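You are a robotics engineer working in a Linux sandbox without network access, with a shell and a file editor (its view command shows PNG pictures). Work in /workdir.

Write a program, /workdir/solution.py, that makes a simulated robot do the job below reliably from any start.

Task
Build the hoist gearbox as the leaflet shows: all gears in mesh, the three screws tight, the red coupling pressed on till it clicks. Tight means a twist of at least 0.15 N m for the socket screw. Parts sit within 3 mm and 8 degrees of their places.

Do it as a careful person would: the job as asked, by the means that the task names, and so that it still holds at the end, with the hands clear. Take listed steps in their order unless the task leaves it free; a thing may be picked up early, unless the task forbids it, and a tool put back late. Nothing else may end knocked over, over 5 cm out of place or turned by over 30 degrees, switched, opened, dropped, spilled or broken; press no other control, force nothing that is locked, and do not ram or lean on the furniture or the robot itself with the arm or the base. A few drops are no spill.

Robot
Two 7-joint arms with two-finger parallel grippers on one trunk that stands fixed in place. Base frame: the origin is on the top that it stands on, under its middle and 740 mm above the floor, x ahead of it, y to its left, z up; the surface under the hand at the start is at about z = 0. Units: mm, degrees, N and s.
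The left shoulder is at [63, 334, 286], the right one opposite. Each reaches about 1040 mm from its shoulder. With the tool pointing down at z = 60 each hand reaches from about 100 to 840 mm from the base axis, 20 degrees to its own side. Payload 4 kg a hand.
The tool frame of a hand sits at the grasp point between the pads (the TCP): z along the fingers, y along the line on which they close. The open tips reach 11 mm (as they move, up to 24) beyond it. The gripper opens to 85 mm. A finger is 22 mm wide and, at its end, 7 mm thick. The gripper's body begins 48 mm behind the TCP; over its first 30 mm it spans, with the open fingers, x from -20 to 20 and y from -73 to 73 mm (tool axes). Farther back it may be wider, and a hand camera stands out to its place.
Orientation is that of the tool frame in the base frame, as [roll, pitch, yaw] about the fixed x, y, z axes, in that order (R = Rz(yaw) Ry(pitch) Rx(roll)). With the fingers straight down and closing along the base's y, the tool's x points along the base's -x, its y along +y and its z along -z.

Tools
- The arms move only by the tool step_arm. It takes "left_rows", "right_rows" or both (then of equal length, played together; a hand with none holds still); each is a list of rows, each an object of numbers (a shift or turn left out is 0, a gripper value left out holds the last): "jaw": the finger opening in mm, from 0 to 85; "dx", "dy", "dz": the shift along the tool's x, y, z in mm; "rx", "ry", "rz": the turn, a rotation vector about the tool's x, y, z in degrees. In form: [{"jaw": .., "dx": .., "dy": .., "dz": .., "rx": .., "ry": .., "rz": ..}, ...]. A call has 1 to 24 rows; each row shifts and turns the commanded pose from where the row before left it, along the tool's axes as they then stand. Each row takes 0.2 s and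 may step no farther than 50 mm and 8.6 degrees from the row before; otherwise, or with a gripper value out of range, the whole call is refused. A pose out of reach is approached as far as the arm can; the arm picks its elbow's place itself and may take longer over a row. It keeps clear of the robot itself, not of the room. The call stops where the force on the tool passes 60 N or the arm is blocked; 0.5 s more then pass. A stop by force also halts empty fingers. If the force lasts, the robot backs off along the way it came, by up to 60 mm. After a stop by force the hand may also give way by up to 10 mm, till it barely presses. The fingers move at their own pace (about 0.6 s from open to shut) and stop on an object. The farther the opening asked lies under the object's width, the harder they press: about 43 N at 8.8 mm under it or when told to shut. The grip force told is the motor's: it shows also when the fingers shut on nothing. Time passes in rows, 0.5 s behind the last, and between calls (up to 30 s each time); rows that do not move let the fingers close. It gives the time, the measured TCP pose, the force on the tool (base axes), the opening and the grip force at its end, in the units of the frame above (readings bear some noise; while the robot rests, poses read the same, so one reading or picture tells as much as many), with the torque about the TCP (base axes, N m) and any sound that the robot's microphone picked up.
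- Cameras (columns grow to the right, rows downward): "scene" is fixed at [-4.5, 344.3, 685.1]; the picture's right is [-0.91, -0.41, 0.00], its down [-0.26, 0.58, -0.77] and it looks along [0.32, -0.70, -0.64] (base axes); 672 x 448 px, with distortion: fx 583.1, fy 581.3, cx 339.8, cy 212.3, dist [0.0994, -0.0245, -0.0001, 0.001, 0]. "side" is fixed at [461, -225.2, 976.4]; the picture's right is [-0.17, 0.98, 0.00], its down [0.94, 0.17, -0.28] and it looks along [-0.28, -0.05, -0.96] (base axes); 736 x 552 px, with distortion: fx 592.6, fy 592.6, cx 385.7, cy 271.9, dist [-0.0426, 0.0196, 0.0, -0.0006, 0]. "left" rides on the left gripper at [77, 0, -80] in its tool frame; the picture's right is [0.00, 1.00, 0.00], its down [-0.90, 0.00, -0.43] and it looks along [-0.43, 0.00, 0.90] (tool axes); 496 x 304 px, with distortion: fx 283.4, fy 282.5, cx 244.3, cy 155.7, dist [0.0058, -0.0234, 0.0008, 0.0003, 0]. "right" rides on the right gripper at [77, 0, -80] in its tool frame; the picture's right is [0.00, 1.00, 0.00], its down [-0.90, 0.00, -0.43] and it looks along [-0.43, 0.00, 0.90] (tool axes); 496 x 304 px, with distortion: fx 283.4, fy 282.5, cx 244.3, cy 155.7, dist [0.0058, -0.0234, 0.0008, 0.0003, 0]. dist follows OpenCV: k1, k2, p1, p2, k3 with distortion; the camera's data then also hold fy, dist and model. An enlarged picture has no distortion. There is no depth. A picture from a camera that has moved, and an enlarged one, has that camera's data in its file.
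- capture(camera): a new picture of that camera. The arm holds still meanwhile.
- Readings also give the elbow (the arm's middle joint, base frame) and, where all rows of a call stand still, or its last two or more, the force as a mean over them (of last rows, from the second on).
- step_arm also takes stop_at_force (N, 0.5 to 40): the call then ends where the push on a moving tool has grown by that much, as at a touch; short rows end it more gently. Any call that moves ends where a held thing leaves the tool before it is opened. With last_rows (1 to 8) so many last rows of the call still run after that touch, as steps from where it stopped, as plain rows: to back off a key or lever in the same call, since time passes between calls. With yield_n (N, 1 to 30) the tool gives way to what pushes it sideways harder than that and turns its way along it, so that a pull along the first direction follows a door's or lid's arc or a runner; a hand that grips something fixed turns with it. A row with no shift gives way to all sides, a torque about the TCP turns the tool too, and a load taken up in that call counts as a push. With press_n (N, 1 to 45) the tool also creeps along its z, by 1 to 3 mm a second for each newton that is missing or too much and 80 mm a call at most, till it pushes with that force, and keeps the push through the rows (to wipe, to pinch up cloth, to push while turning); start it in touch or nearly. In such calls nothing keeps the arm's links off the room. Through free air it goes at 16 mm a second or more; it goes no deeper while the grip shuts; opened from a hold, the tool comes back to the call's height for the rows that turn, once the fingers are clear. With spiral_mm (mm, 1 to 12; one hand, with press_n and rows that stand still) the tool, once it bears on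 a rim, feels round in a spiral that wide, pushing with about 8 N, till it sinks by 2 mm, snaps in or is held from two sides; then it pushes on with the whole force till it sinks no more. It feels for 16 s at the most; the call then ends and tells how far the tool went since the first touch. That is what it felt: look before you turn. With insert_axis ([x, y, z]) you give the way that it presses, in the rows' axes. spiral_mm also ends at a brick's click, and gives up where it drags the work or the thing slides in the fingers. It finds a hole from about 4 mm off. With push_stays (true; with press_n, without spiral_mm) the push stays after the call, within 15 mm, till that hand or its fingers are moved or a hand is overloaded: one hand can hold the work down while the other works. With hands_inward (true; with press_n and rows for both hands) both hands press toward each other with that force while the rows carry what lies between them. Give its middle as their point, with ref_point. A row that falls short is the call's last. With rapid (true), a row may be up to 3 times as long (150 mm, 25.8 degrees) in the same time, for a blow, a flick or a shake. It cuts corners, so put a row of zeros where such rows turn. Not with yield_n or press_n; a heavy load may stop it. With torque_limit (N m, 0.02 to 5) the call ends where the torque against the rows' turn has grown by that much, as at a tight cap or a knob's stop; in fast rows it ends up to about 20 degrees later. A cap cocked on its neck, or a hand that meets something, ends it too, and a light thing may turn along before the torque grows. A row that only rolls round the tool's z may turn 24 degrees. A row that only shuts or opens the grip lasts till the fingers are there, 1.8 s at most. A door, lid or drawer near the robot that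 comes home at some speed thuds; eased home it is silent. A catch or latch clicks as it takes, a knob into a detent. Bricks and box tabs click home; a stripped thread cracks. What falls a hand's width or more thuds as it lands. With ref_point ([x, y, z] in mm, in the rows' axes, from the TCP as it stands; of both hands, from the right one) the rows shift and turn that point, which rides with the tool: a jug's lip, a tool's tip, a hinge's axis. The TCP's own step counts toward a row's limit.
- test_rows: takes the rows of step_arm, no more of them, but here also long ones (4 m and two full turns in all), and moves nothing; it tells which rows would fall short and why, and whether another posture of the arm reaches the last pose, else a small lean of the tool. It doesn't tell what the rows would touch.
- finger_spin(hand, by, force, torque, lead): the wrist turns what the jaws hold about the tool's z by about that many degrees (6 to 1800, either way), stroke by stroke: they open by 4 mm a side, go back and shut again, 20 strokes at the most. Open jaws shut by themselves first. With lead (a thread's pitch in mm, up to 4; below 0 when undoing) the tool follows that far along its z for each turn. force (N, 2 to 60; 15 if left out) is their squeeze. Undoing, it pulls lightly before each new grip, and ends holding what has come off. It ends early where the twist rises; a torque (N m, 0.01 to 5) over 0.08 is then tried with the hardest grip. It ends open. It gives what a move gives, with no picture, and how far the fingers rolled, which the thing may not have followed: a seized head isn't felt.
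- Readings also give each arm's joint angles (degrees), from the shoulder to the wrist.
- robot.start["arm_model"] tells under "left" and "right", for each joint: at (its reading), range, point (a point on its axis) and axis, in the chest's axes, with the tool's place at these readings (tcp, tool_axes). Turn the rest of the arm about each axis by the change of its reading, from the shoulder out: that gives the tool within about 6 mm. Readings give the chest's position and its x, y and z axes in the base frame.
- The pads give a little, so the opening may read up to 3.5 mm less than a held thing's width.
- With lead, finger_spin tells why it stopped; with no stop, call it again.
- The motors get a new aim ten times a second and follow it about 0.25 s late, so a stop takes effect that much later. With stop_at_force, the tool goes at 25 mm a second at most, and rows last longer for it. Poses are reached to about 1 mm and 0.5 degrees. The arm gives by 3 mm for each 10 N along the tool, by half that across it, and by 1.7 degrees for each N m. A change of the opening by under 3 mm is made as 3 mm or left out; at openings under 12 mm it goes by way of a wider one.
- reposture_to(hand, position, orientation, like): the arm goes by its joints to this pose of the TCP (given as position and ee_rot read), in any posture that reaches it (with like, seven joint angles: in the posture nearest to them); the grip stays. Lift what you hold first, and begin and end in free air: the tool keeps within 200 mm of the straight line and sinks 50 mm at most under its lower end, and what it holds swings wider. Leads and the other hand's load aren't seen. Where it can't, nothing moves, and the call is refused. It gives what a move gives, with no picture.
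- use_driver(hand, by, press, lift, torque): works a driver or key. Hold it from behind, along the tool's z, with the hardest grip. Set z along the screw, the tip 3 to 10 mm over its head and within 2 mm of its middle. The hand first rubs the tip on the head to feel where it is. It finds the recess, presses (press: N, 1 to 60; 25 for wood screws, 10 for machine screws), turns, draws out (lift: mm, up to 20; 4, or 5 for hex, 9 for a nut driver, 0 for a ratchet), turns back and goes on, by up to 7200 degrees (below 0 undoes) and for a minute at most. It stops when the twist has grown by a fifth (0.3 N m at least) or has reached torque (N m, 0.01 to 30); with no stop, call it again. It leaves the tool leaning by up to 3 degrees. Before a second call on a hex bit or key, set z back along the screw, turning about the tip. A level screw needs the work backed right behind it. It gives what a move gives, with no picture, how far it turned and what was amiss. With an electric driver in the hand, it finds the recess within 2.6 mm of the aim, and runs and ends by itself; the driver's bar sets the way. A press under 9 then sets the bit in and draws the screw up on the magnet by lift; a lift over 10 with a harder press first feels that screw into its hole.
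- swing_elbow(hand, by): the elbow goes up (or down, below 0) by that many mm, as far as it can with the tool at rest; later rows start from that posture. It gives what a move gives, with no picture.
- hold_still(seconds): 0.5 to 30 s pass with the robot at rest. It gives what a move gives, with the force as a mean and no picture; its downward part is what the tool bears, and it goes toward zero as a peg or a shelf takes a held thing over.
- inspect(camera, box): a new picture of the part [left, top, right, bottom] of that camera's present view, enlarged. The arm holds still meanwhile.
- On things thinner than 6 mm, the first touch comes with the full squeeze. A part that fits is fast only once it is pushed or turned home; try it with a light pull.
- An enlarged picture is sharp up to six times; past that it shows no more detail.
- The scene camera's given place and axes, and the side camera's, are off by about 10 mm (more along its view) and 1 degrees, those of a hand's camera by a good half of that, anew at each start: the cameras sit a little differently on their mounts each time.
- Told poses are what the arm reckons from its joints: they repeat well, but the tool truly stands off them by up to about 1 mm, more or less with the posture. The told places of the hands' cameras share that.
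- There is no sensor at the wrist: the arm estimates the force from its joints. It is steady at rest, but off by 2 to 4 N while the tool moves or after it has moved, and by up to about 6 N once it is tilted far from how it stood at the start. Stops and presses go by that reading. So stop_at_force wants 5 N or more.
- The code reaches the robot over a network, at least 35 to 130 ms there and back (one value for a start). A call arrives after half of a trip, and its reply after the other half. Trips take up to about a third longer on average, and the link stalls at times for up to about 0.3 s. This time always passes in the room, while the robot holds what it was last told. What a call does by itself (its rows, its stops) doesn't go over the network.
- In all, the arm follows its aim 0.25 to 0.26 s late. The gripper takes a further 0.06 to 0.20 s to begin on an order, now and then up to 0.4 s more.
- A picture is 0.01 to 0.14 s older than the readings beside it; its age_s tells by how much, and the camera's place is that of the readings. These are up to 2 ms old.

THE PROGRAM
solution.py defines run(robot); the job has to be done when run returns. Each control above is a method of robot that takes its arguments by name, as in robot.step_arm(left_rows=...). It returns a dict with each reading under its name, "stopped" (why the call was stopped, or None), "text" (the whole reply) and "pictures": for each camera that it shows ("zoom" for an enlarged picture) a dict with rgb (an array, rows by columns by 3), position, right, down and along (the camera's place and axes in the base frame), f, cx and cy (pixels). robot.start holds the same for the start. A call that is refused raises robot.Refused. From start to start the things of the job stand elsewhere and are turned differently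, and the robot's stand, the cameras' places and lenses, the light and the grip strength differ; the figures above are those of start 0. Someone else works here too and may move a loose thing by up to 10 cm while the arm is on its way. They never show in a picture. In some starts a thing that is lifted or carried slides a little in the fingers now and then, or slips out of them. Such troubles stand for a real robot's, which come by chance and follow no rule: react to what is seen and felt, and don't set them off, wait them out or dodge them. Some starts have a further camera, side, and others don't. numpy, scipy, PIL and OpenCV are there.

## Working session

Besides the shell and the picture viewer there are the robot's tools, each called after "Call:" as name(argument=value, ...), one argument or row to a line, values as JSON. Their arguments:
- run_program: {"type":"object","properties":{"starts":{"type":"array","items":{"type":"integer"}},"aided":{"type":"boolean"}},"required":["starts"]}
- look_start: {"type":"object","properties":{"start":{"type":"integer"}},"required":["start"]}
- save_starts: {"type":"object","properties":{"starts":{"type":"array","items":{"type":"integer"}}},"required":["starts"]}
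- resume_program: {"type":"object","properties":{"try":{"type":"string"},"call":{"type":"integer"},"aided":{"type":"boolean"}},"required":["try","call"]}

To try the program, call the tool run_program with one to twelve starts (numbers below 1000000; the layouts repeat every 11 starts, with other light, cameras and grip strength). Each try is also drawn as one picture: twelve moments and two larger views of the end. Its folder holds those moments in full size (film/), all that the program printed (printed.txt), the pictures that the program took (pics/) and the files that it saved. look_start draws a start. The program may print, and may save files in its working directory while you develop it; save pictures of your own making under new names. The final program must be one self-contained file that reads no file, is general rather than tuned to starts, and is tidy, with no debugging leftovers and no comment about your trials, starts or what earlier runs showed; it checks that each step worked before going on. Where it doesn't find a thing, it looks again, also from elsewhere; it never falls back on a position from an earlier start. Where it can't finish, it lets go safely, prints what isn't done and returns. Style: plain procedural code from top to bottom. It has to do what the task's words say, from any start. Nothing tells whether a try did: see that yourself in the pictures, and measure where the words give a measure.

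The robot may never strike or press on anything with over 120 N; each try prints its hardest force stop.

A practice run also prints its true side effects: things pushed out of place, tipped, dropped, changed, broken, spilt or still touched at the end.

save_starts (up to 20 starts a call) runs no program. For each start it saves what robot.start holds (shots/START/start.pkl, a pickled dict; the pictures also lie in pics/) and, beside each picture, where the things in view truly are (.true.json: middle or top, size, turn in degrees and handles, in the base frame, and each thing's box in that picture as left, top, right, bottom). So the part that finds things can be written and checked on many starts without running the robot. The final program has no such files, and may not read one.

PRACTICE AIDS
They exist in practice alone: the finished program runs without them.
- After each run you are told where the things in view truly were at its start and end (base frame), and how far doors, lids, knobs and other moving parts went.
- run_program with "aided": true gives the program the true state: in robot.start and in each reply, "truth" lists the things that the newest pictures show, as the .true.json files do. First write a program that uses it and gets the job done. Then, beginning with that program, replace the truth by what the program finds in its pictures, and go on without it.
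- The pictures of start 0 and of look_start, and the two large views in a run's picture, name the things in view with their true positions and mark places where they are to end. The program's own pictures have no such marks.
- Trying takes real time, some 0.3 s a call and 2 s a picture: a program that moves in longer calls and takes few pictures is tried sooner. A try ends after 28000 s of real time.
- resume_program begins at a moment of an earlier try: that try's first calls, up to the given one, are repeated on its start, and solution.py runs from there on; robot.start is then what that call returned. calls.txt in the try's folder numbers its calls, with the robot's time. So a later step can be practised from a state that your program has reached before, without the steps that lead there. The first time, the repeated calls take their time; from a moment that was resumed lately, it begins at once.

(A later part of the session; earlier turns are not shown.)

```bash
cd /workdir && cat src/d_survey.py
```

```text
# ---------------------------------------------------------------- finding the things

def get_ready(robot):
    S.clear()
    S.update(reading=robot.start, mount=np.zeros(6), parts=[], held=None, clicked=False, stale=False,
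             tries=0, dice=np.random.default_rng(0))
    S['shoulder'] = np.array(robot.start['arm_model']['right']['point'][0]) * [1, 1, 0] + robot.start['chest position']
    S['aim'] = p, R = tool()
    picture = robot.start['pictures']['right']
    S['lens'] = dict(f=picture['f'], centre=np.array([picture['cx'], picture['cy']]), size=picture['rgb'].shape[1::-1],
                     offset=R.T @ (picture['position'] - p), axes=R.T @ camera_axes(picture))
    park_left_arm(robot)
    mind_elbow(robot, -1)


def lookouts(shift=0):
    """Poses from which the hand camera sees the table round the right arm."""
    return [(beside_base(radius, around + shift, z), hand_axes(around + shift, lean))
            for radius, z, lean, arounds in ((360, 240, 12, (-45, -5, 35, 70)), (190, 190, 0, (95, 45, -10, -65)))
            for around in arounds]


def hints(view, shape, heights):
    """Poses in a wide view at which the shape may stand at one of the heights, the likeliest first."""
    outline = np.vstack([shape['edges'], LIP]) if shape is KINDS['housing'] else shape['edges']
    ray, res, found = view['axes'][:, 2], max(1.0, shape['radius'] / 35), []
    for z in heights:
        found += search(view, outline, view['eye'] + ray * (z - view['eye'][2]) / ray[2], LEVEL, 0.8 * view['eye'][2],
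                        res, yaws_of(shape, 1.5 * res), 8 if shape['radius'] < 25 else 2, shape['radius'])
    found.sort(key=lambda hint: -hint[0])
    return [(p, R) for score, p, R in found if score > shape['hint'] and tone_fits(view, shape, p, R)]


def close_look(robot, shape, p, span):
    return look(robot, p + shape['height'] / 2 * UP, max(extent(shape), 0.55 * shape['height']) + span + 4)


def examine(robot, shape, p, R, span, **options):
    """Takes a close look for the shape near the pose. Gives its pose and the view, or None."""
    view = close_look(robot, shape, p, span)
    share, p, R = locate(view, shape, p, R, span, **options)
    note('examine', name(shape), view['n'], share, p, bearing(R[:, 0]), tone_fits(view, shape, p, R))  #dbg
    return (p, R, view) if share > shape['proof'] else None


def find_housing(robot):
    shape = KINDS['housing']
    for pose in lookouts()[1:] + lookouts(-18):
        travel(robot, *pose, 85)
        for (p, R), yaw in itertools.product(hints(look(robot), shape, (-14, 0, 14))[:2], (0, 60)):
            seen = examine(robot, shape, p, yawed(yaw) @ R, 15, slack=(9, 9, 9, 1, 1, 9), sway=8,
                           shifts=along_sight(p, (-18, -6, 6, 18)))
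            if seen:
                S['housing'] = dict(kind='housing', shape=shape, p=seen[0] * [1, 1, 0], R=yawed(bearing(seen[1][:, 0])),
                                    home=True)
                S['parts'].append(S['housing'])
                return
    raise Failed('the housing was not found')


def calibrate(robot):
    """Corrects the hand camera's place, and the housing's, from views of the housing from several sides."""
    housing, views, marks = S['housing'], [], []
    keys = np.array([(x, y, top) for x, y, _, _, top in KINDS['housing']['solids'] if top > 22])

    def errors(x):
        S['mount'] = x[:6]
        points = keys @ (yawed(x[8]) @ housing['R']).T + housing['p'] + [x[6], x[7], 0]
        rows = [x[:6] / [30, 30, 30, 4, 4, 4]]
        for view, mark in zip(views, marks):
            place_camera(view)
            rows.append((project(view, points) - mark).ravel() / pixels_per_mm(view, housing['p']))
        return np.concatenate(rows)

    for twist, lean, distance, aside in ((0, 0, 150, 0), (0, 0, 110, 45), (100, 0, 110, 0), (50, -25, 120, 0),
                                         (-50, 15, 110, 0), (-100, 0, 110, 0), (0, 0, 110, -45), (0, 0, 90, 0)):
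        middle = housing['p'] + BOSS_TOP * UP
        R = hand_axes(azimuth(middle) + twist, lean)
        travel(robot, middle - distance * R[:, 2] + aside * R[:, 1], R)
        view = look(robot, middle, 100)
        share, p, R = locate(view, KINDS['housing'], housing['p'], housing['R'], 25, (9, 9, 9, 1, 1, 9),
                             along_sight(middle, (-4, 0, 4) if views else range(-20, 21, 4)), 4.5)
        if share > KINDS['housing']['proof']:
            views.append(view)
            marks.append(project(view, keys @ R.T + p))
            x = least_squares(errors, np.r_[S['mount'], 0, 0, 0], loss='soft_l1', f_scale=0.5).x
            misses = errors(x)[6:]
            housing.update(p=housing['p'] + [x[6], x[7], 0], R=yawed(x[8]) @ housing['R'])
    if len(views) < 5 or np.median(np.abs(misses)) > 0.6:
        raise Failed('the hand camera could not be calibrated on the housing')
    note('calibrated', len(views), S['mount'], housing['p'], bearing(housing['R'][:, 0]), np.sqrt((misses ** 2).mean()))  #dbg


def parts_of(kind, home=None):
    return [part for part in S['parts'] if part['kind'] == kind and home in (None, part['home'])]


def missing_kinds():
    return [kind for kind, shape in KINDS.items() if len(parts_of(kind)) < shape.get('count', 0)]


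def middle_of(shape, p, R):
    return p + R[:, 2] * shape['height'] / 2


def is_new(view, kind, shape, p, R):
    """Whether a part at this pose would be neither inside a known thing nor in line with a known part of its kind."""
    middle = middle_of(shape, p, R)
    sight = unit(middle - view['eye'])
    apart = [np.linalg.norm(np.cross(middle_of(part['shape'], *pose_of(part)) - middle, sight)) for part in parts_of(kind)]
    return (kind in missing_kinds() and min(apart, default=np.inf) > KINDS[kind]['radius'] + 5
            and clearances(part_points(shape) * 0.5 @ R.T + p + 6 * UP, solids()).min() > 0)


def look_round(robot, view):
    """Adds the missing parts that the wide view, taken from where the hand is, shows standing upright."""
    for kind in missing_kinds():
        shape = KINDS[kind]
        for p, R in hints(view, shape, [10 if kind == 'screw' else 0]):
            if is_new(view, kind, shape, p, R):
                seen = examine(robot, shape, p, R, 5, sway=max(8, 400 / shape['radius']))
                if seen and tone_fits(seen[2], shape, *seen[:2]):
                    S['parts'].append(dict(kind=kind, shape=shape, p=seen[0], R=seen[1], home=False))


def blobs(view, shape):
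    """The middles of the patches in a wide view that have the shape's colour and size and are no known thing."""
    tone = tones(cv2.GaussianBlur(view['rgb'], (0, 0), 0.7), view)
    free = (view['free'] > 0.5).astype(np.uint8)
    for x, y, _, outer, top in solids():
        hull = np.vstack([circle(outer + 1.5, z, (x, y, 0))[:, :3] for z in (0, min(top, 150))])
        cv2.fillConvexPoly(free, cv2.convexHull(project(view, hull).clip(-9000, 9000).astype(np.int32)), 0)
    uv = project(view, np.array([(x, y, 0) for x, y in S['table']])).clip(-9000, 9000).astype(np.int32)
    table = tone[free & cv2.fillConvexPoly(np.zeros_like(free), uv, 1) > 0]
    if len(table) < 3000:
        return
    mask = free & in_tone(shape, tone) & (flat(tone - np.median(table, 0)) > 0.22)
    _, _, stats, centres = cv2.connectedComponentsWithStats(cv2.morphologyEx(mask, cv2.MORPH_CLOSE, np.ones((3, 3))))
    for area, centre in zip(stats[1:, cv2.CC_STAT_AREA], centres[1:]):
        ray = view['axes'] @ np.r_[centre - view['centre'], view['f']]
        middle = view['eye'] + ray * (10 - view['eye'][2]) / ray[2]
        size = area / pixels_per_mm(view, middle) ** 2 / (2 * shape['radius'] * shape['height'])
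        if 0.25 < size < 4 and off_table(middle) < 130 and flat(middle) > 90 and middle[0] < S['far edge'] + 25:
            yield middle


def viewpoints(middle, lean):
    """Poses of the hand over this point, or as near to that as the arm's column lets it come; the lowest first."""
    over = beside_base(max(170, flat(middle - S['shoulder'])), azimuth(middle), middle[2])
    poses = [(over + z * UP, hand_axes(azimuth(middle) + twist, lean)) for z in range(120, 300, 30) for twist in (0, -80, 80)]
    return [(p, R) for p, R in poses if in_reach(p, R) and hand_clearance(hand_points(85, 85) @ R.T + p, solids()) > 5]


def leaning(shape, p, R):
    """The pose, and others with the same middle that lean this way and that."""
    leans = [angle * heading(way) for angle, step in ((0, 360), (14, 60), (28, 30)) for way in range(0, 360, step)]
    if 'body' in shape and shape['pitch']:
        leans = np.outer([0, -14, 14, -28, 28], R[:, 1])
    return [(p + shape['height'] / 2 * (R[:, 2] - turn(lean) @ R[:, 2]), turn(lean) @ R) for lean in leans]


def best_guesses(view, kind, middle, span):
    """The shapes and poses that a part of this kind may have near the middle, each with its agreement, the best first."""
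    sight, guesses = unit(middle - view['eye']), []
    for shape in [KINDS[kind], *TOPPLED.get(kind, [])]:
        found = [seen for shift in (-24, -12, 0, 12) for seen in sightings(view, shape, middle + shift * sight, span)]
        found = [seen for seen in found if tone_fits(view, shape, *seen[1:]) and is_new(view, kind, shape, *seen[1:])]
        for _, p, R in sorted(found, key=lambda seen: -seen[0])[:3]:
            for pose in leaning(shape, p, R):
                guesses.append((*locate(view, shape, *pose, 3, (9, 9, 5, 3, 3, 9), sway=6 if 'body' in shape else 30), shape))
                if guesses[-1][0] > 0.8:
                    break
    return sorted(guesses, key=lambda guess: -guess[0])


def identify(robot, kind, middle, span):
    """Looks closely for a part that may lie anyhow near the middle. Adds it if a view from another side bears it out."""
    poses = [pose for pose in viewpoints(middle, 10) if pose[0][2] > middle[2] + 140 + span]
    if not poses:
        return
    mind_elbow(robot)
    travel(robot, *poses[0], 85)
    first = look(robot, middle, max(extent(KINDS[kind]), 0.6 * KINDS[kind]['height']) + span)
    guesses = best_guesses(first, kind, middle, span)
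    note('identify', kind, first['n'], middle, [(name(g[3]), round(g[0], 2), round(tilt(g[2]))) for g in guesses[:4]])  #dbg
    if not guesses or guesses[0][0] < 0.35:
        return
    _, p, R, shape = guesses[0]
    middle = middle_of(shape, p, R)
    sight = unit(middle - first['eye'])
    travel(robot, *min(viewpoints(middle, 0) or poses, key=lambda pose: pose[0][2] / 1000
                       + unit(middle - pose[0] - pose[1] @ S['lens']['offset']) @ sight), 85)
    second = close_look(robot, shape, p, 12)
    share, p, R, shape = max((triangulate(first, second, guess[3], *guess[1:3]) for guess in guesses[:5]), key=lambda seen: seen[0])
    note('measured', name(shape), second['n'], share, p, bearing(R[:, 0]), tilt(R))  #dbg
    if share > shape['proof'] and is_new(second, kind, shape, p, R):
        if tilt(R) < 5:
            R = yawed(bearing(R[:, 0]))
            p[2] = next((level for level in ((0, 10) if shape is KINDS['screw'] else (0,)) if abs(p[2] - level) < 2.5), p[2])
        S['parts'].append(dict(kind=kind, shape=shape, p=p, R=R, home=False))


def triangulate(first, second, shape, p, R):
    """Corrects a pose from the first view by the second. Gives the agreement of both, the pose and the shape."""
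    sight = unit(middle_of(shape, p, R) - first['eye'])
    _, p_seen, R = locate(second, shape, p, R, 3, shifts=np.outer(np.arange(-24, 25, 6), sight), sway=6)
    rays = np.stack([sight, unit(second['eye'] - middle_of(shape, p_seen, R))], 1)
    p = p + sight * np.linalg.lstsq(rays, p_seen - p, rcond=None)[0][0]
    return *fit([first, second], shape, p, R, (9, 9, 9, 5, 5, 9 * (shape['pitch'] > 0)), (1.8, 1.2, 0.7, 0.45, 0.3)), shape


def survey(robot, before=None):
    """Looks round until all parts are found. Those that are not as they were before, if that is given, or that don't
    stand upright on the table, are identified one by one."""
    here, views, tried = S['aim'], [], []
    for poses in ([here, *lookouts()[::-1]], lookouts(-18)):
        known = len(S['parts'])
        for p, R in poses:
            if missing_kinds():
                mind_elbow(robot)
                travel(robot, p, R, 85)
                views.append(look(robot))
                look_round(robot, views[-1])
        if before is None:
            mark_table()
        shifted = [part for part in S['parts'][known:] if before is not None and not any(
            old['shape'] is part['shape'] and np.linalg.norm(old['p'] - part['p']) < 2.5 for old in before)]
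        S['parts'] = [part for part in S['parts'] if not any(part is other for other in shifted)]
        for kind in missing_kinds():
            places = [middle_of(part['shape'], *pose_of(part)) for part in shifted if part['kind'] == kind]
            places += sorted((middle for view in views for middle in blobs(view, KINDS[kind])), key=lambda p: flat(p - here[0]) + 5 * max(0, off_table(p)))
            note('suspects', kind, np.array(places)[:, :2].round().tolist() if places else [])  #dbg
            for middle in places:
                if kind in missing_kinds() and all(other != kind or flat(middle - p) > 18 for other, p in tried):
                    tried.append((kind, middle))
                    with contextlib.suppress(Retry):
                        identify(robot, kind, middle, 22)
            if kind in missing_kinds() and before is not None:
                identify(robot, kind, S['housing']['p'] + (50 if parts_of('cover', True) else 28) * UP, 85)


def survey_again(robot):
    """Finds all loose parts anew, since one has been moved or has fallen."""
    p, before = tool()[0], [part for part in S['parts'] if not part['home']]
    travel(robot, beside_base(max(170, flat(p - S['shoulder']) - 60), azimuth(p), 200), hand_axes(azimuth(p)), 85)
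    S['parts'] = [part for part in S['parts'] if part['home']]
    survey(robot, before)
    S['stale'] = False


def mark_table():
    """Notes how far the table is sure to be bare, from where the parts stand."""
    points = np.vstack([part_points(part['shape']) @ part['R'].T + part['p'] for part in S['parts']])
    S['table'] = cv2.convexHull(points[:, :2].astype(np.float32))[:, 0]
    S['far edge'] = max(part['p'][0] + part['shape']['radius'] for part in S['parts'])


def off_table(p):
    """How far the point is outside the known part of the table; below 0 inside."""
    return -cv2.pointPolygonTest(S['table'], (float(p[0]), float(p[1])), True)
```

```bash
cd /workdir && cat src/e_handle.py
```

```text
# ---------------------------------------------------------------- handling the parts

JAW_ROOM = 8.0  # how much wider than a part the jaws open
GIVE = 0.36  # mm that the arm gives for each N


def held_pose():
    return joined(tool(), S['held']['in hand'])


def tool_for(p, R):
    """The tool's pose that puts the held part at this pose."""
    return joined((p, R), inverse(S['held']['in hand']))


def best_pose(poses, part, room=JAW_ROOM, least=0.5, opening=None):
    """Of these tool poses the one that is in reach and has most room, with the least lean and twist; or None.
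    After tries that went wrong, chance has a say, so that the same is not tried again and again."""
    opening = part['shape']['width'] if opening is None else opening
    hand, rings = hand_points(opening, opening + room), solids(part)
    best, best_merit = None, -np.inf
    for p, R in poses:
        cost = abs(twist_of(p, R)) / 60 + tilt(-R) / 5 + 10 * abs(R[2, 1]) + S['tries'] * S['dice'].random()
        if 6 - cost > best_merit and in_reach(p, R):
            gap = hand_clearance(hand @ R.T + p, rings)
            if gap > least and min(gap, 6) - cost > best_merit:
                best, best_merit = (p, R), min(gap, 6) - cost
    return best


def grips(part, leans=(0,), shifts=((0, 0),)):
    """The tool poses in which the part can be gripped: gears on a tooth, the cover with two lugs in view.
    The shifts move the pads aside and up."""
    shape = part['shape']
    first, step = shape.get('sides', (0, 10))
    for lean, side, (x, y), (aside, up) in itertools.product(leans, np.arange(first, first + 359, step),
                                                             shape.get('aside', [(0, 0)]), shifts):
        slant = 11 * np.sin(np.radians(lean))
        height = up + abs(slant) + (3 if lean and shape['grip'] < 10 else shape['grip'])
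        yield tips_at(part, yawed(side) @ [x + aside + 0.8 * slant, y, height], hand_axes(side, lean))


def tips_at(part, p, R):
    """The tool's pose that brings the finger tips to this pose in the part's frame."""
    return joined(pose_of(part), (p - finger_tip(part['shape']['width']) * R[:, 2], R))


def next_stance(shape):
    """The frame that a toppled part has once it is turned, in its present frame."""
    return joined(body_of(shape), inverse(body_of(shape['becomes'])))


def pinches(part):
    """The grips for turning a toppled part: the wrist leans towards the side that is to come on top."""
    shape = part['shape']
    (x, z), lean = shape['pinch'], tilt(next_stance(shape)[1]) / 2 + 5
    poses = [tips_at(part, x * heading(yaw) + z * UP, hand_axes(yaw + 180, lean))
             for yaw in range(0, 360, shape['pitch'] or 10)]
    return [pose for pose in poses if abs(twist_of(*pose)) > 90]


def pick(robot, part, grip, room=JAW_ROOM):
    """Looks at the part once more, grips it and lifts it a little."""
    shape = part['shape']
    on_part = joined(inverse(pose_of(part)), grip)
    above = shape['height'] - shape['grip']
    travel(robot, grip[0] + (above + 24) * UP, grip[1], shape['width'] + room)
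    seen = examine(robot, part['shape'], *pose_of(part), 6, sway=12)
    if not seen:
        raise Retry('it is no longer where it was')
    pose = part['p'], part['R'] = seen[:2]
    p, R = joined(pose, on_part)
    settle(robot, p + (above + 4) * UP, R, inverse(on_part)[0], 0.8)
    move(robot, S['aim'][0] + (p[2] - tool()[0][2]) * UP, step=5, stop_at_force=9)
    if tool()[0][2] > p[2] + 4:
        rise(robot, above)
        raise Retry('the fingers met something')
    before = tool()  #dbg
    opening = set_jaws(robot, 0)
    note('grip', name(shape), 'lean', tilt(-R), 'twist', twist_of(p, R), 'off', (before[0] - p) @ R, (tool()[0] - p) @ R, opening)  #dbg
    if not shape['width'] - 4 < opening < shape['width'] + 1.5:
        set_jaws(robot, shape['width'] + room)
        rise(robot, above)
        raise Retry('the grip missed')
    offset, axes = joined(inverse(tool()), pose)
    offset[1] = inverse(on_part)[0][1]
    part['in hand'], part['from'], part['width'], S['held'] = (offset, axes), tool(), opening, part
    rise(robot, 12, 5)


def let_go(robot, room=JAW_ROOM):
    part, shape = S['held'], S['held']['shape']
    part['p'], part['R'] = held_pose()
    S['held'] = None
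    set_jaws(robot, shape['width'] + room)
    rise(robot, shape['height'] - shape['grip'] + 24, 10)


def grip_holds(robot):
    """Measures how the held part sits in the fingers. Gives False if it has slid in them."""
    part, shape, (p, R) = S['held'], S['held']['shape'], held_pose()
    view = close_look(robot, part['shape'], p, 3)
    _, p_seen, R_seen = locate(view, shape, p, R, 3, (9, 9, 0.02 if shape['radius'] < 10 else 0.2, 0.2, 0.2, 9), sway=12)
    share = agreement([view], shape, p_seen, R_seen, 0.15)
    note('in hand', part['kind'], view['n'], share, (p_seen - p) @ tool()[1], turn_of(R_seen @ R.T) @ tool()[1])  #dbg
    if share < 0.52 or np.linalg.norm(p_seen - p) > 1.9:
        return False
    part['in hand'] = joined(inverse(tool()), (p_seen, R_seen))
    return True


def put_back(robot):
    """Returns the held part to where it stood, minding that it may hang lower in the fingers now."""
    part, shape, (p, R) = S['held'], S['held']['shape'], S['held']['from']
    slide = shape['height'] - shape['grip']
    part['in hand'] = joined(inverse(tool()), (held_pose()[0] - slide * UP, held_pose()[1]))
    travel(robot, p + (slide + 22) * UP, R)
    settle(robot, p + (slide + 16) * UP, R, np.zeros(3), 0.4)
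    push(robot, slide + 17, 8)
    let_go(robot)


def push(robot, depth, force):
    """Goes down by the depth, or until the push has grown to the force, and eases off. Gives whether it was stopped."""
    if force > 40:
        rise(robot, -3 - GIVE * (force - 30), 2.5)
    stopped = move(robot, S['aim'][0] - depth * UP, step=2.5, stop_at_force=force if force <= 40 else 30)
    note('push', force, bool(stopped), held_pose()[0] if S['held'] else tool()[0], S['reading']['right_wrist_force'])  #dbg
    if tool()[0][2] - S['aim'][0][2] > 1.5:
        rise(robot, tool()[0][2] - S['aim'][0][2] - 0.5)
    return bool(stopped)


def foot_height():
    return held_pose()[0][2]


def free_spots(part):
    """Places among the known things, in reach of an upright hand; first those that are roomy, near and central."""
    spots = np.array([beside_base(radius, around, 0) for radius in range(270, 380, 8) for around in np.arange(-90, 110, 1.5)])
    spots = spots[[off_table(spot) < 0 for spot in spots]]
    rings = solids(part)
    rings[:, 2], rings[:, 4] = 0, 300
    room = clearances(spots, rings) - part['shape']['radius']
    way = flat(spots - part['p']) + 2 * flat(spots[:, :2] - S['table'].mean(0))
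    way += 250 * S['tries'] * np.sin(spots @ S['dice'].normal(0, 0.03, 3))
    return spots[np.argsort(0.02 * way - np.minimum(room, 30))[:200:5]]


def set_down(robot):
    """Puts the held part on a free place of the table; a toppled one so that it can be turned there."""
    part = S['held']
    for spot in free_spots(part):
        places = [dict(part, p=spot, R=yawed(yaw)) for yaw in range(0, 360, 10)]
        if 'pinch' in part['shape']:
            places = [place for place in places if best_pose(pinches(place), part, least=3)]
        pose = best_pose([tool_for(*pose_of(place)) for place in places], part, least=3)
        if pose:
            travel(robot, pose[0] + 25 * UP, pose[1])
            push(robot, foot_height() + 1.5, 8)
            if foot_height() > 3.5 and grip_holds(robot):
                raise Retry('something is in the way')
            let_go(robot)
            part['p'][2], part['R'] = 0, yawed(bearing(part['R'][:, 0]))
            return
    raise Failed('there is no free place on the table')


def turn_up(robot, part):
    """Gives a toppled part a quarter turn towards upright, if it lies so that the hand can do that."""
    grip = 'pinch' in part['shape'] and best_pose(pinches(part), part)
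    if grip:
        part['R'] = yawed(side_of(grip[1]) + 180 - bearing(part['R'][:, 0])) @ part['R']
        pick(robot, part, grip)
        rise(robot, 20, 10)
        part['in hand'], part['shape'] = joined(part['in hand'], next_stance(part['shape'])), part['shape']['becomes']
        set_down(robot)
    return bool(grip)


def move_out(robot, parts):
    """Moves one of these parts to a free place, with whatever grip there is room for."""
    leans = (0, -10, 10, -20, 20, -28, 28, -36, 36, 44)
    for shifts, room in (([(0, 0)], JAW_ROOM), ([(0, 3), (-6, 0), (6, 0), (-6, 3), (6, 3)], JAW_ROOM - 3)):
        for part in parts:
            grip = best_pose(grips(part, leans, shifts), part, room)
            if grip:
                pick(robot, part, grip, room)
                set_down(robot)
                return True
    return False


def take(robot, kind):
    """Takes a loose part of this kind in an upright grip. One that has toppled, is tilted or stands too near the arm
    or another part is set right first."""
    if S['stale'] or not parts_of(kind, False):
        survey_again(robot)
    for _ in range(9):
        mind_elbow(robot)
        loose = sorted(parts_of(kind, False), key=lambda part: -flat(part['p'] - S['shoulder']) - 100 * part['p'][2])
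        if not loose:
            raise Retry('none was found')
        part = next((part for part in loose
                     if part['shape'] is KINDS[kind] and tilt(part['R']) < 5 and best_pose(grips(part), part)), None)
        if part:
            pick(robot, part, best_pose(grips(part), part))
            return part
        if not turn_up(robot, loose[0]) and not move_out(robot, loose[:1]):
            reach = loose[0]['shape']['radius'] + 40
            if not move_out(robot, [other for other in S['parts'] if not other['home'] and other['kind'] != 'screw'
                                    and flat(other['p'] - loose[0]['p']) < other['shape']['radius'] + reach]):
                break
    raise Failed('there is no room to grip it')


def bring_over(robot, seat, yaws, entry, release):
    """Carries the held part over its seat, with its foot just above entry. release is its height when let go."""
    part = S['held']
    pose = best_pose([tool_for(np.r_[seat[:2], release], yawed(yaw)) for yaw in yaws], part, 5, -1)
    if not pose:
        raise Failed('the hand has no room at its place')
    goal = np.r_[seat[:2], entry + 3], joined(pose, part['in hand'])[1]
    cross(robot, tool_for(*goal)[0] + 6 * UP, pose[1])
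    if not grip_holds(robot):
        raise Retry('it has slid in the fingers')
    come_down(robot, tool_for(*goal)[0] + 6 * UP, pose[1])
    settle(robot, *tool_for(*goal), part['in hand'][0], 0.35)
    note('over', held_pose()[0] - goal[0], turn_of(held_pose()[1] @ goal[1].T))  #dbg
    return goal


def wiggle(robot, goal, size, twist, force):
    """Circles and twists the held part about its goal under a steady push."""
    p = np.r_[goal[0][:2], foot_height()]
    poses = [(p + size * heading(60 * i), yawed(twist * np.sin(i * np.pi / 4)) @ goal[1]) for i in range(15)]
    play(robot, [tool_for(*pose) for pose in poses + [(p, goal[1])]], press_n=force)
    note('wiggle', size, held_pose()[0], S['reading']['right_wrist_force'])  #dbg


def work_in(robot, goal, bite, release, twist, force):
    """Lowers the held part to release: gently, feeling for the way in, and with the force once it is below bite."""
    push(robot, foot_height() - release + 0.6, 8)
    for size in (0.5, 1.0, 1.5, 2.0, 3.0):
        if foot_height() > bite:
            wiggle(robot, goal, size, size * twist, 7)
            push(robot, foot_height() - release + 0.6, 8)
    if release + 1.2 < foot_height() <= bite:
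        push(robot, foot_height() - release + GIVE * force, force)
    return foot_height() <= bite


def height_over_seat(robot, part, seat):
    """Looks how far a part that was let go stands over its seat. Gives None if it is not there."""
    shape = part['shape']
    view = close_look(robot, part['shape'], seat + 4 * UP, 6)
    _, p, R = locate(view, shape, seat, yawed(bearing(part['R'][:, 0])), 1.5, (9, 9, 0.3, 0, 0, 9),
                     np.outer(np.arange(0, 19, 2), UP), max(4, 260 / shape['radius']))
    ray = p + shape['edges'][:, 2].mean() * UP - view['eye']
    p = p + ray * ((seat - p)[:2] @ ray[:2]) / flat(ray) ** 2
    leans, slack = ((-2.5, 0, 2.5), 9) if part['kind'] == 'sun' else ((0,), 0.2)
    share, p, R = max((fit([view], shape, p, turn([x, y, 0]) @ R, (0.05, 0.05, 9, slack, slack, 9 * (shape['pitch'] > 0)),
                           (1.8, 1.2, 0.7, 0.45, 0.3)[part['kind'] != 'sun':]) for x in leans for y in leans),
                      key=lambda found: found[0])
    note('seated', part['kind'], view['n'], share, p - seat, turn_of(R))  #dbg
    if share < shape['proof'] or flat(p - seat) > 2:
        return None
    part['p'], part['R'] = p, R
    return p[2] - seat[2]


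def press_down(robot, part, seat, force):
    """Pushes on the part's top with the finger tips. Gives the height over its seat at which it then stands."""
    (opening, level), above = part['shape']['press'], part['p'][2] - seat[2]
    home = seat + (level + finger_tip(opening)) * UP
    pose = best_pose([(home, hand_axes(side)) for side in range(0, 360, 10)], part, 0, -1, opening)
    if not pose:
        raise Retry('the fingers have no room to press on it')
    travel(robot, home + (above + 12) * UP, pose[1], opening)
    settle(robot, home + (above + 3) * UP, pose[1], np.zeros(3), 0.7)
    push(robot, above + 4 + GIVE * min(force, 40), force)
    height = tool()[0][2] - home[2]
    note('pressed', part['kind'], height)  #dbg
    rise(robot, part['shape']['height'] - level + 25)
    part['p'] = seat + max(height, 0) * UP
    return height
```

```bash
cd /workdir && cat src/f_steps.py; cat dev/hooks.py; cat dev/t_all.py dev/t_find.py dev/build.py dev/ed.py dev/off.py dev/sum.py dev/pk.py
```

```text
# ---------------------------------------------------------------- the leaflet's steps

STROKE, THREAD_PITCH, SCREW_OPENING = 24.0, 1.25, 17.0
TIGHT = 0.22  # N m; the 0.15 asked for and a margin for the reading's noise


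def on_housing(radius, angle, z):
    return S['housing']['p'] + S['housing']['R'] @ (radius * heading(angle)) + z * UP


def free_seat(kind, places):
    """The first of these places (radius, angle) on the housing that has no part of this kind yet."""
    return on_housing(*places[len(parts_of(kind, True))], FLOOR)


def put_in(robot, kind, seat, yaws, entry, bite, release, twist=0.0, force=30):
    part = take(robot, kind)
    goal = bring_over(robot, seat, yaws, entry, release)
    if not work_in(robot, goal, bite, release, twist, force):
        raise Retry('it does not go in')
    let_go(robot, 5)
    felt = np.inf
    for force in (30, 40, 50, 50, None):
        height = height_over_seat(robot, part, seat)
        if height is None and (force != 30 or 'press' not in KINDS[kind]):
            raise Retry('it is not at its place')
        off = np.inf if height is None else max(min(height, felt), 0.7 * KINDS[kind]['height'] * flat(part['R'][:, 2]))
        last = force is None or 'press' not in KINDS[kind]
        if off < (1.8 if last else 1.0):
            return part
        if last:
            raise Retry('it does not go home')
        felt = abs(press_down(robot, part, seat, force))


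def fit_bush(robot):
    seat = free_seat('bush', [(0, 0), (PIN_CIRCLE, 0), (PIN_CIRCLE, 120), (PIN_CIRCLE, 240)])
    return put_in(robot, 'bush', seat, range(0, 360, 10), PIN_TOP, 30, FLOOR)


def fit_ring(robot):
    return put_in(robot, 'ring', on_housing(0, 0, FLOOR), range(0, 360, 4), 22, 19, FLOOR, 1.0)


def fit_planet(robot):
    seat = free_seat('planet', [(PIN_CIRCLE, 0), (PIN_CIRCLE, 120), (PIN_CIRCLE, 240)])
    towards = bearing(seat - S['housing']['p'])
    yaw = towards - 24 * ((towards - bearing(parts_of('ring')[0]['R'][:, 0])) * 42 / 360 + 0.5)
    return put_in(robot, 'planet', seat, yaw + np.arange(0, 360, 24), 34, 31, 27, 3.0, 12)


def fit_sun(robot):
    phases = []
    for planet in parts_of('planet'):
        towards = bearing(planet['p'] - S['housing']['p'])
        phases.append(towards - 30 * (0.5 - (towards + 180 - bearing(planet['R'][:, 0])) / 24))
    yaw = bearing(sum(heading(12 * phase) for phase in phases)) / 12
    note('sun phases', wrap(np.array(phases) - yaw, 30))  #dbg
    return put_in(robot, 'sun', on_housing(0, 0, FLOOR), yaw + np.arange(0, 360, 30), PIN_TOP, 31, FLOOR, 4.0, 38)


def fit_cover(robot):
    yaws = bearing(S['housing']['R'][:, 0]) + np.array([60, 180, 300])
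    return put_in(robot, 'cover', on_housing(0, 0, FLOOR), yaws, SHAFT_TOP, 19, FLOOR, 0.5)


def screw_grip(seat, height, angle):
    """The tool's pose on a screw that stands so high over its seat; at angle 0 the fingers face away from the cover."""
    side = bearing(seat - S['housing']['p']) + angle
    lift = max(height, 0.3) + KINDS['screw']['grip'] + finger_tip(KINDS['screw']['width'])
    return seat + lift * UP + SCREW_ASIDE * heading(side), hand_axes(side)


def drive_screw(robot, seat, height):
    """Turns the screw in by short strokes, since the cover leaves the fingers little room, and follows it down."""
    poses, jaws, sink = [], [], THREAD_PITCH * STROKE / 180
    for _ in range(int(np.clip(height / sink + 6, 6, 24))):
        poses += [screw_grip(seat, height, STROKE * end) for end in (-1, 0, 1, 1, 1, 0)]
        height -= sink
        poses += [screw_grip(seat, height, -STROKE)] * 2
        jaws += [SCREW_OPENING, None, None, None, 0, None, None, None]
    move(robot, *poses[0])
    play(robot, poses, jaws, rapid=True)
    set_jaws(robot, SCREW_OPENING)


def screw_twist(robot, seat):
    """One slow stroke. Gives the greatest twist in N m, from the torque reading and from how far the wrist gives."""
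    move(robot, *screw_grip(seat, 0, STROKE))
    slack, twists = turn_of(tool()[1] @ S['aim'][1].T)[2], []
    set_jaws(robot, 0)
    for angle in np.linspace(STROKE, -STROKE, 11)[1:]:
        move(robot, *screw_grip(seat, 0, angle))
        give = turn_of(tool()[1] @ S['aim'][1].T)[2] - slack
        twists.append((S['reading']['right_torque'][2] + give / 1.7) / 2)
    set_jaws(robot, SCREW_OPENING)
    note('twists', slack, np.array(twists))  #dbg
    return np.convolve(twists, [0.5, 0.5]).max()


def fit_screw(robot):
    seat = free_seat('screw', [(SCREW_CIRCLE, 60), (SCREW_CIRCLE, 180), (SCREW_CIRCLE, 300)])
    part = take(robot, 'screw')
    yaw = bearing(seat - S['housing']['p']) + bearing(held_pose()[1][:, 0]) - side_of(tool()[1])
    goal = bring_over(robot, seat, [yaw], LUG_TOP, BOSS_TOP)
    if not work_in(robot, goal, LUG_TOP - 4, BOSS_TOP - 0.5, 0, 8):
        raise Retry('it does not go in')
    move(robot, *screw_grip(seat, foot_height() - FLOOR - 0.8, -STROKE))
    part['p'], part['R'] = held_pose()
    S['held'] = None
    set_jaws(robot, SCREW_OPENING)
    for _ in range(12):
        height = height_over_seat(robot, part, seat)
        if height is None:
            rise(robot, 20)
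            height = height_over_seat(robot, part, seat)
        if height is None:
            raise Retry('it is not in its hole')
        seat = np.r_[part['p'][:2], FLOOR]
        if height < 1.2 and screw_twist(robot, seat) > TIGHT:
            rise(robot, 35)
            return part
        drive_screw(robot, seat, height)
    raise Failed('it does not get tight')


def fit_coupling(robot):
    seat, yaws = on_housing(0, 0, COUPLING_SEAT), bearing(S['housing']['R'][:, 0]) + np.array([0, 120, 240])
    part = take(robot, 'coupling')
    goal = bring_over(robot, seat, yaws, SHAFT_TOP, COUPLING_SEAT)
    S['clicked'] = False
    if not work_in(robot, goal, SHAFT_TOP - 4, COUPLING_SEAT + 4, 0, 12):
        raise Retry('it does not go on')
    let_go(robot, 5)
    if height_over_seat(robot, part, seat) is None:
        raise Retry('it is not at its place')
    for _ in range(3):
        if press_down(robot, part, seat, 40) < 1.5 and S['clicked']:
            return part
    raise Failed('it did not click')


STEPS = dict(bush=fit_bush, ring=fit_ring, planet=fit_planet, sun=fit_sun, cover=fit_cover, screw=fit_screw,
             coupling=fit_coupling)


def recover(robot):
    """Gets clear of the work after a try that went wrong, and empties the hand."""
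    S['aim'], S['stale'] = tool(), True
    if has_slipped():
        note('DROPPED', S['held']['kind'], tool()[0])  #dbg
        S['held'] = None
        checkpoint('drop' + str(S['reading']['time_s']))  #dbg
    rise(robot, 30, 6)
    if S['held']:
        put_back(robot)


def with_retries(robot, step):
    why = None
    for S['tries'] in range(7):
        try:
            if why:
                recover(robot)
            return step(robot)
        except Retry as trouble:
            why = trouble
            note('RETRY', why)  #dbg
    raise Failed(why)


def stand_back(robot):
    """Puts down what is still held and takes the hand away from the work."""
    if S['held']:
        recover(robot)
    travel(robot, *lookouts()[1], 85)


def build(robot):
    with_retries(robot, find_housing)
    with_retries(robot, calibrate)
    with_retries(robot, survey)
    mark_table()
    checkpoint('survey')  #dbg
    assemble(robot)


def assemble(robot):
    for kind, step in STEPS.items():
        while len(parts_of(kind, True)) < KINDS[kind]['count']:
            with_retries(robot, step)['home'] = True
            checkpoint(kind + str(len(parts_of(kind, True))))  #dbg


def run(robot):
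    get_ready(robot)
    try:
        build(robot)
        print('The gearbox is built.')
    except (Failed, robot.Refused) as why:
        print(f'Stopped: {why}. Not fitted:',
              ', '.join(kind for kind in STEPS if len(parts_of(kind, True)) < KINDS[kind]['count']))
    try:
        with_retries(robot, stand_back)
    except (Failed, robot.Refused) as why:
        print(f'The hand could not be taken clear: {why}.')
# ---- development hooks
import pickle as _pk, time as _time, base64 as _b64, zlib as _zl, traceback as _tb
np.set_printoptions(precision=2, suppress=True, linewidth=200)
_look = look
_N = [0]; _TRUTH = [None]
_CALLS = [0]
_LOG = open('log.txt', 'w')
_FULL = open('full.txt', 'w')
def _fmt(a):
    return f'{a:.2f}' if isinstance(a, (float, np.floating)) else str(a)
def note(*a):
    line = f"[{_CALLS[0]} t{S['reading']['time_s']:.0f}] " + ' '.join(map(_fmt, a))
    print(line, file=_LOG, flush=True); print(line, file=_FULL, flush=True)
_SKIP = ('time_s', 'left_', 'right_', 'right joints', 'chest ')
def note_reply(r, options):
    extra = ' | '.join(l for l in r['text'].splitlines() if not l.startswith(_SKIP))
    print(f"   #{_CALLS[0]} {r['right_position']} {r['right_ee_rot']} F{r['right_wrist_force']} T{r['right_torque']} o{r['right_opening']} g{r['right_gripper_force']} j{np.round(r['right_joint angles']).astype(int).tolist()} {options or ''} {extra}", file=_FULL, flush=True)
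    if extra and 'changed by as much' not in extra: print(f'   #{_CALLS[0]} {extra}', file=_LOG, flush=True)
def _bare(q): return q and {k: name(v) if k == 'shape' else v for k, v in q.items() if k != 'view'}
def look(robot, point=None, radius=None):
    v = _look(robot, point, radius)
    _pk.dump({k: v[k] for k in ('rgb', 'f', 'centre', 'told_eye', 'told_axes', 'tool', 'opening')} | dict(truth=_TRUTH[0], mount=S['mount'].copy(), point=point, parts=[_bare(q) for q in S['parts']], held=_bare(S['held'])), open(f'v{_N[0]:03d}.pkl', 'wb'))
    v['n'] = _N[0]; _N[0] += 1
    return v
class _Proxy:
    def __init__(self, robot): self._r = robot; self.start = robot.start; self.Refused = robot.Refused
    def __getattr__(self, name):
        f = getattr(self._r, name)
        def call(**k):
            _CALLS[0] += 1
            r = f(**k)
            _TRUTH[0] = r.get('truth')
            return r
        return call
def name(shape):
    for k, v in KINDS.items():
        if v is shape: return k
    for k, vs in TOPPLED.items():
        for i, v in enumerate(vs):
            if v is shape: return k + '~' + str(i)
def _shape(n): return TOPPLED[n.split('~')[0]][int(n[-1])] if '~' in n else KINDS[n]
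def checkpoint(name):
    note('CHECKPOINT', name, 'call', _CALLS[0])
    st = dict(S); st['reading'] = {k: v for k, v in S['reading'].items() if k != 'pictures'}
    st['parts'] = [_bare(q) for q in S['parts']]; st['housing'] = st['parts'][0]
    st['held'] = next((b for b, q in zip(st['parts'], S['parts']) if q is S['held']), None)
    _pk.dump((st, _CALLS[0]), open(f'state_{name}.pkl', 'wb'))
_STATE = None
def _resume():
    if _STATE is None: return False
    st, _CALLS[0] = _pk.loads(_zl.decompress(_b64.b64decode(_STATE)))
    S.clear(); S.update(st)
    for q in S['parts']: q['shape'] = _shape(q.get('shape', q['kind']))
    S['table'] = cv2.convexHull(S['table'].points.astype(np.float32))[:, 0] if hasattr(S['table'], 'points') else S['table']
    S.setdefault('tries', 0); S.setdefault('dice', np.random.default_rng(0))
    return True
_run = run
def run(robot):
    global get_ready, build
    robot = _Proxy(robot); t = _time.time()
    try:
        if _resume():
            S.setdefault('clicked', False)
            get_ready = lambda robot: None
            build = assemble
        _run(robot)
    except Exception:
        print(_tb.format_exc()[-400:])
    print(round(_time.time() - t), round(_time.process_time()))
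def assemble(robot):
    with_retries(robot, survey_again)
    checkpoint('found')
    for q in S['parts']: note(name(q['shape']), q['p'], bearing(q['R'][:, 0]), tilt(q['R']))
_run = run
def run(robot):
    global get_ready, build
    robot = _Proxy(robot); t = _time.time()
    try:
        if _resume():
            S.setdefault('clicked', False)
            get_ready = lambda robot: None
            build = assemble
        _run(robot)
    except Exception:
        print(_tb.format_exc()[-400:])
    print(round(_time.time() - t), round(_time.process_time()))
"""build.py final | dev MAIN [STATE.pkl]"""
import sys, glob, base64, zlib, re
src=''.join(open(f).read() for f in sorted(glob.glob('/workdir/src/*.py')))
if sys.argv[1]=='final':
    src=''.join(l for l in src.splitlines(True) if not l.rstrip().endswith('#dbg')).rstrip()+'\n'
else:
    hooks=open('/workdir/dev/hooks.py').read()
    if len(sys.argv)>3:
        hooks=hooks.replace('_STATE = None','_STATE = %r'%base64.b64encode(zlib.compress(open(sys.argv[3],'rb').read())).decode())
        import pickle; print('resume at call',pickle.load(open(sys.argv[3],'rb'))[1])
    src+='\n'+hooks+'\n'+open('/workdir/dev/'+sys.argv[2]+'.py').read()
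compile(src,'solution.py','exec')
open('/workdir/solution.py','w').write(src)
A,B,C,D,E,F=[f'/workdir/src/{x}.py' for x in ('a_shapes','b_motion','c_vision','d_survey','e_handle','f_steps')]
def sub(f, a, b):
    s=open(f).read(); assert s.count(a)==1, (f,s.count(a),a); open(f,'w').write(s.replace(a,b))
def func(f, name, text):
    """replaces a whole top-level function"""
    import re
    s=open(f).read(); i=s.index(f'def {name}(')
    m=re.search(r'\n\n\n(?=\S)',s[i:]); j=i+m.start() if m else len(s.rstrip('\n'))
    open(f,'w').write(s[:i]+text.strip('\n')+s[j:])
"""offline helpers"""
import pickle, glob, json, re, time, sys, os
import numpy as np, cv2
ROOT='/workdir/'
for _f in sorted(glob.glob(ROOT+'src/*.py')):
    exec(compile(open(_f).read(), _f, 'exec'))
sys.path.insert(0,ROOT+'dev')
from mont import mont
S["mount"]=np.zeros(6)
def note(*a): print(*a)
np.set_printoptions(precision=2, suppress=True, linewidth=160)
def load(run, n, own=False):
    d=glob.glob(ROOT+f'runs/{run:03d}_*')[0] if isinstance(run,int) else run
    v=pickle.load(open(f'{d}/v{n:03d}.pkl','rb'))
    if own: S['mount']=v['mount']
    prepare(v); return v
def draw(v, items=(), scale=2, label=None):
    im=cv2.resize(np.ascontiguousarray(v['rgb'][...,::-1]),None,fx=scale,fy=scale,interpolation=cv2.INTER_CUBIC)
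    cols=[(0,255,0),(0,0,255),(255,0,255),(255,255,0),(0,255,255),(255,0,0)]
    for i,(shape,p,R) in enumerate(items):
        shape=KINDS[shape] if isinstance(shape,str) else shape
        uv=(project(v,visible_edges(v,shape,p,R)[:,:3])+.5)*scale-.5
        for u in uv:
            if abs(u).max()<5000: cv2.circle(im,tuple(np.round(u*8).astype(int)),6,cols[i%6],-1,cv2.LINE_AA,3)
    if label: cv2.putText(im,str(label),(5,22),0,.7,(0,255,255),2)
    return im
def truth(start):
    out={}
    for f in glob.glob(ROOT+f'shots/{start%11}/pics/*.true.json'):
        d=json.load(open(f))
        for t in (d['things'] if isinstance(d,dict) and 'things' in d else d): out[t['name']]=t
    return out
NAMES={'bronze bush':'bush','planet gear':'planet','sun gear shaft':'sun','ring gear':'ring','gearbox cover':'cover','socket screw':'screw','drive coupling':'coupling'}
def truths(start):
    out=[]
    for f in glob.glob(ROOT+f'shots/{start%11}/pics/*.true.json'):
        for t in json.load(open(f))['things']:
            if t['name'] in NAMES:
                k=NAMES[t['name']]; c=np.array(t['centre'])
                if k=='cover': c=np.array([390,-270,0.])
                if not any(k==k2 and flat(c-c2)<3 for k2,c2 in out): out.append((k,c))
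    return out

def name(shape):
    for k, v in KINDS.items():
        if v is shape: return k
    for k, vs in TOPPLED.items():
        for i, v in enumerate(vs):
            if v is shape: return k + '~' + str(i)
def _shape(n): return TOPPLED[n.split('~')[0]][int(n[-1])] if '~' in n else KINDS[n]
def state(f):
    st,_=pickle.load(open(f,'rb')); S.clear(); S.update(st)
    for q in S['parts']: q['shape']=_shape(q.get('shape',q['kind']))
    S['table'] = cv2.convexHull(S['table'].points.astype(np.float32))[:, 0] if hasattr(S['table'], 'points') else S['table']
    S.setdefault('tries', 0); S.setdefault('dice', np.random.default_rng(0))
"""sum.py RUN : one short account per start"""
import sys,glob,re
for d in sorted(glob.glob(f'/workdir/runs/{int(sys.argv[1]):03d}_start*'),key=lambda d:int(d.split('start')[1])):
    L=open(d+'/log.txt').read().splitlines()
    cps=[l.split()[3] for l in L if 'CHECKPOINT' in l]
    print('==',d.split('/')[-1],'last',cps[-1] if cps else None,'|',open(d+'/printed.txt').read().strip().replace('\n',' | ')[-200:])
    last=''
    for l in L:
        if 'CHECKPOINT' in l: last=l.split()[3]
        m=re.search(r'in hand (\w+) (\d+) ([\d.]+) \[([^]]*)\] \[([^]]*)\]',l)
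        odd=m and (float(m.group(3))<0.55 or max(abs(float(x)) for x in m.group(4).split())>1.5)
        m2=re.search(r'pressed (\w+) (\S+)',l)
        if "measured " in l and "pose" not in l or "RETRY" in l or 'DROPPED' in l or odd or (m2 and abs(float(m2.group(2)))>2.5 and m2.group(1)!='coupling') or 'thud' in l or 'wiggle' in l and 'wiggle 0.50' not in l: print('    ',last,l[:140])
import sys,pickle
sys.path.insert(0,'/workdir/dev')
from mont import mont
import os,cv2
out,cols,w=sys.argv[1],int(sys.argv[2]),int(sys.argv[3])
ims=[]
for f in sys.argv[4:]:
    z=pickle.load(open(f,'rb'))
    z=z[0] if isinstance(z,tuple) else z
    im=z['rgb'][:,:,::-1].copy(); cv2.putText(im,os.path.basename(f)[:-4],(4,14),0,.45,(0,255,255),1); ims.append(im)
mont(ims,out,cols,w,int(w*305/496))
```

Call:
resume_program(
  try="runs/027_start27",
  call=452,
)

```text
start 27: the program ran to its end; ended at 1390 s after 112 calls; force stops 0; side effects: none; picture: runs/029_start27/film.png
truly, at the start (base frame, mm): bronze bush middle [217.0, -247.0, 8.0], turned -73.0 degrees; bronze bush middle [254.0, -261.0, 8.0], turned -115.0 degrees; bronze bush middle [192.0, -202.0, 8.0], turned -95.0 degrees; bronze bush middle [198.0, -395.0, 8.0], turned -95.0 degrees; planet gear middle [59.0, -104.0, 8.0], turned -76.0 degrees; planet gear middle [101.0, -235.0, 8.0], turned -91.0 degrees; planet gear middle [210.0, -333.0, 8.0], turned -65.0 degrees; sun gear shaft middle [91.0, -422.0, 38.0], turned -119.0 degrees; ring gear middle [403.0, -467.0, 9.0], turned -89.0 degrees; gearbox cover middle [384.0, -280.0, 27.0], turned -30.0 degrees; socket screw middle [395.0, -35.0, 22.0], turned -90.0 degrees; socket screw middle [395.0, -75.0, 22.0], turned -90.0 degrees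; socket screw middle [395.0, -115.0, 22.0], turned -90.0 degrees; drive coupling middle [237.0, -497.0, 15.0], turned -65.0 degrees; leaflet middle [584.0, -215.0, 133.0], turned -90.0 degrees; hex key middle [455.0, -75.0, 13.0], turned -90.0 degrees
truly, at the end (base frame, mm): bronze bush middle [217.0, -247.0, 8.0], turned -73.0 degrees; bronze bush middle [260.0, -466.0, 8.0], turned -10.0 degrees; bronze bush middle [202.0, -198.0, 8.0], turned -131.0 degrees; bronze bush middle [198.0, -395.0, 8.0], turned -95.0 degrees; planet gear middle [110.0, -41.0, 8.0], turned 28.0 degrees; planet gear middle [101.0, -235.0, 8.0], turned -91.0 degrees; planet gear middle [210.0, -333.0, 8.0], turned -65.0 degrees; sun gear shaft middle [294.0, 78.0, 13.0], turned -127.0 degrees; ring gear middle [403.0, -467.0, 9.0], turned -89.0 degrees; gearbox cover middle [384.0, -280.0, 27.0], turned -30.0 degrees; socket screw middle [282.0, -294.0, 12.0], turned 104.0 degrees; socket screw middle [279.0, -483.0, 5.0], turned 177.0 degrees; socket screw middle [395.0, -115.0, 22.0], turned -90.0 degrees; drive coupling middle [199.0, 58.0, 15.0], turned -113.0 degrees; leaflet middle [584.0, -215.0, 133.0], turned -90.0 degrees; hex key middle [455.0, -75.0, 13.0], turned -90.0 degrees
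The gearbox is built.
874 505
```

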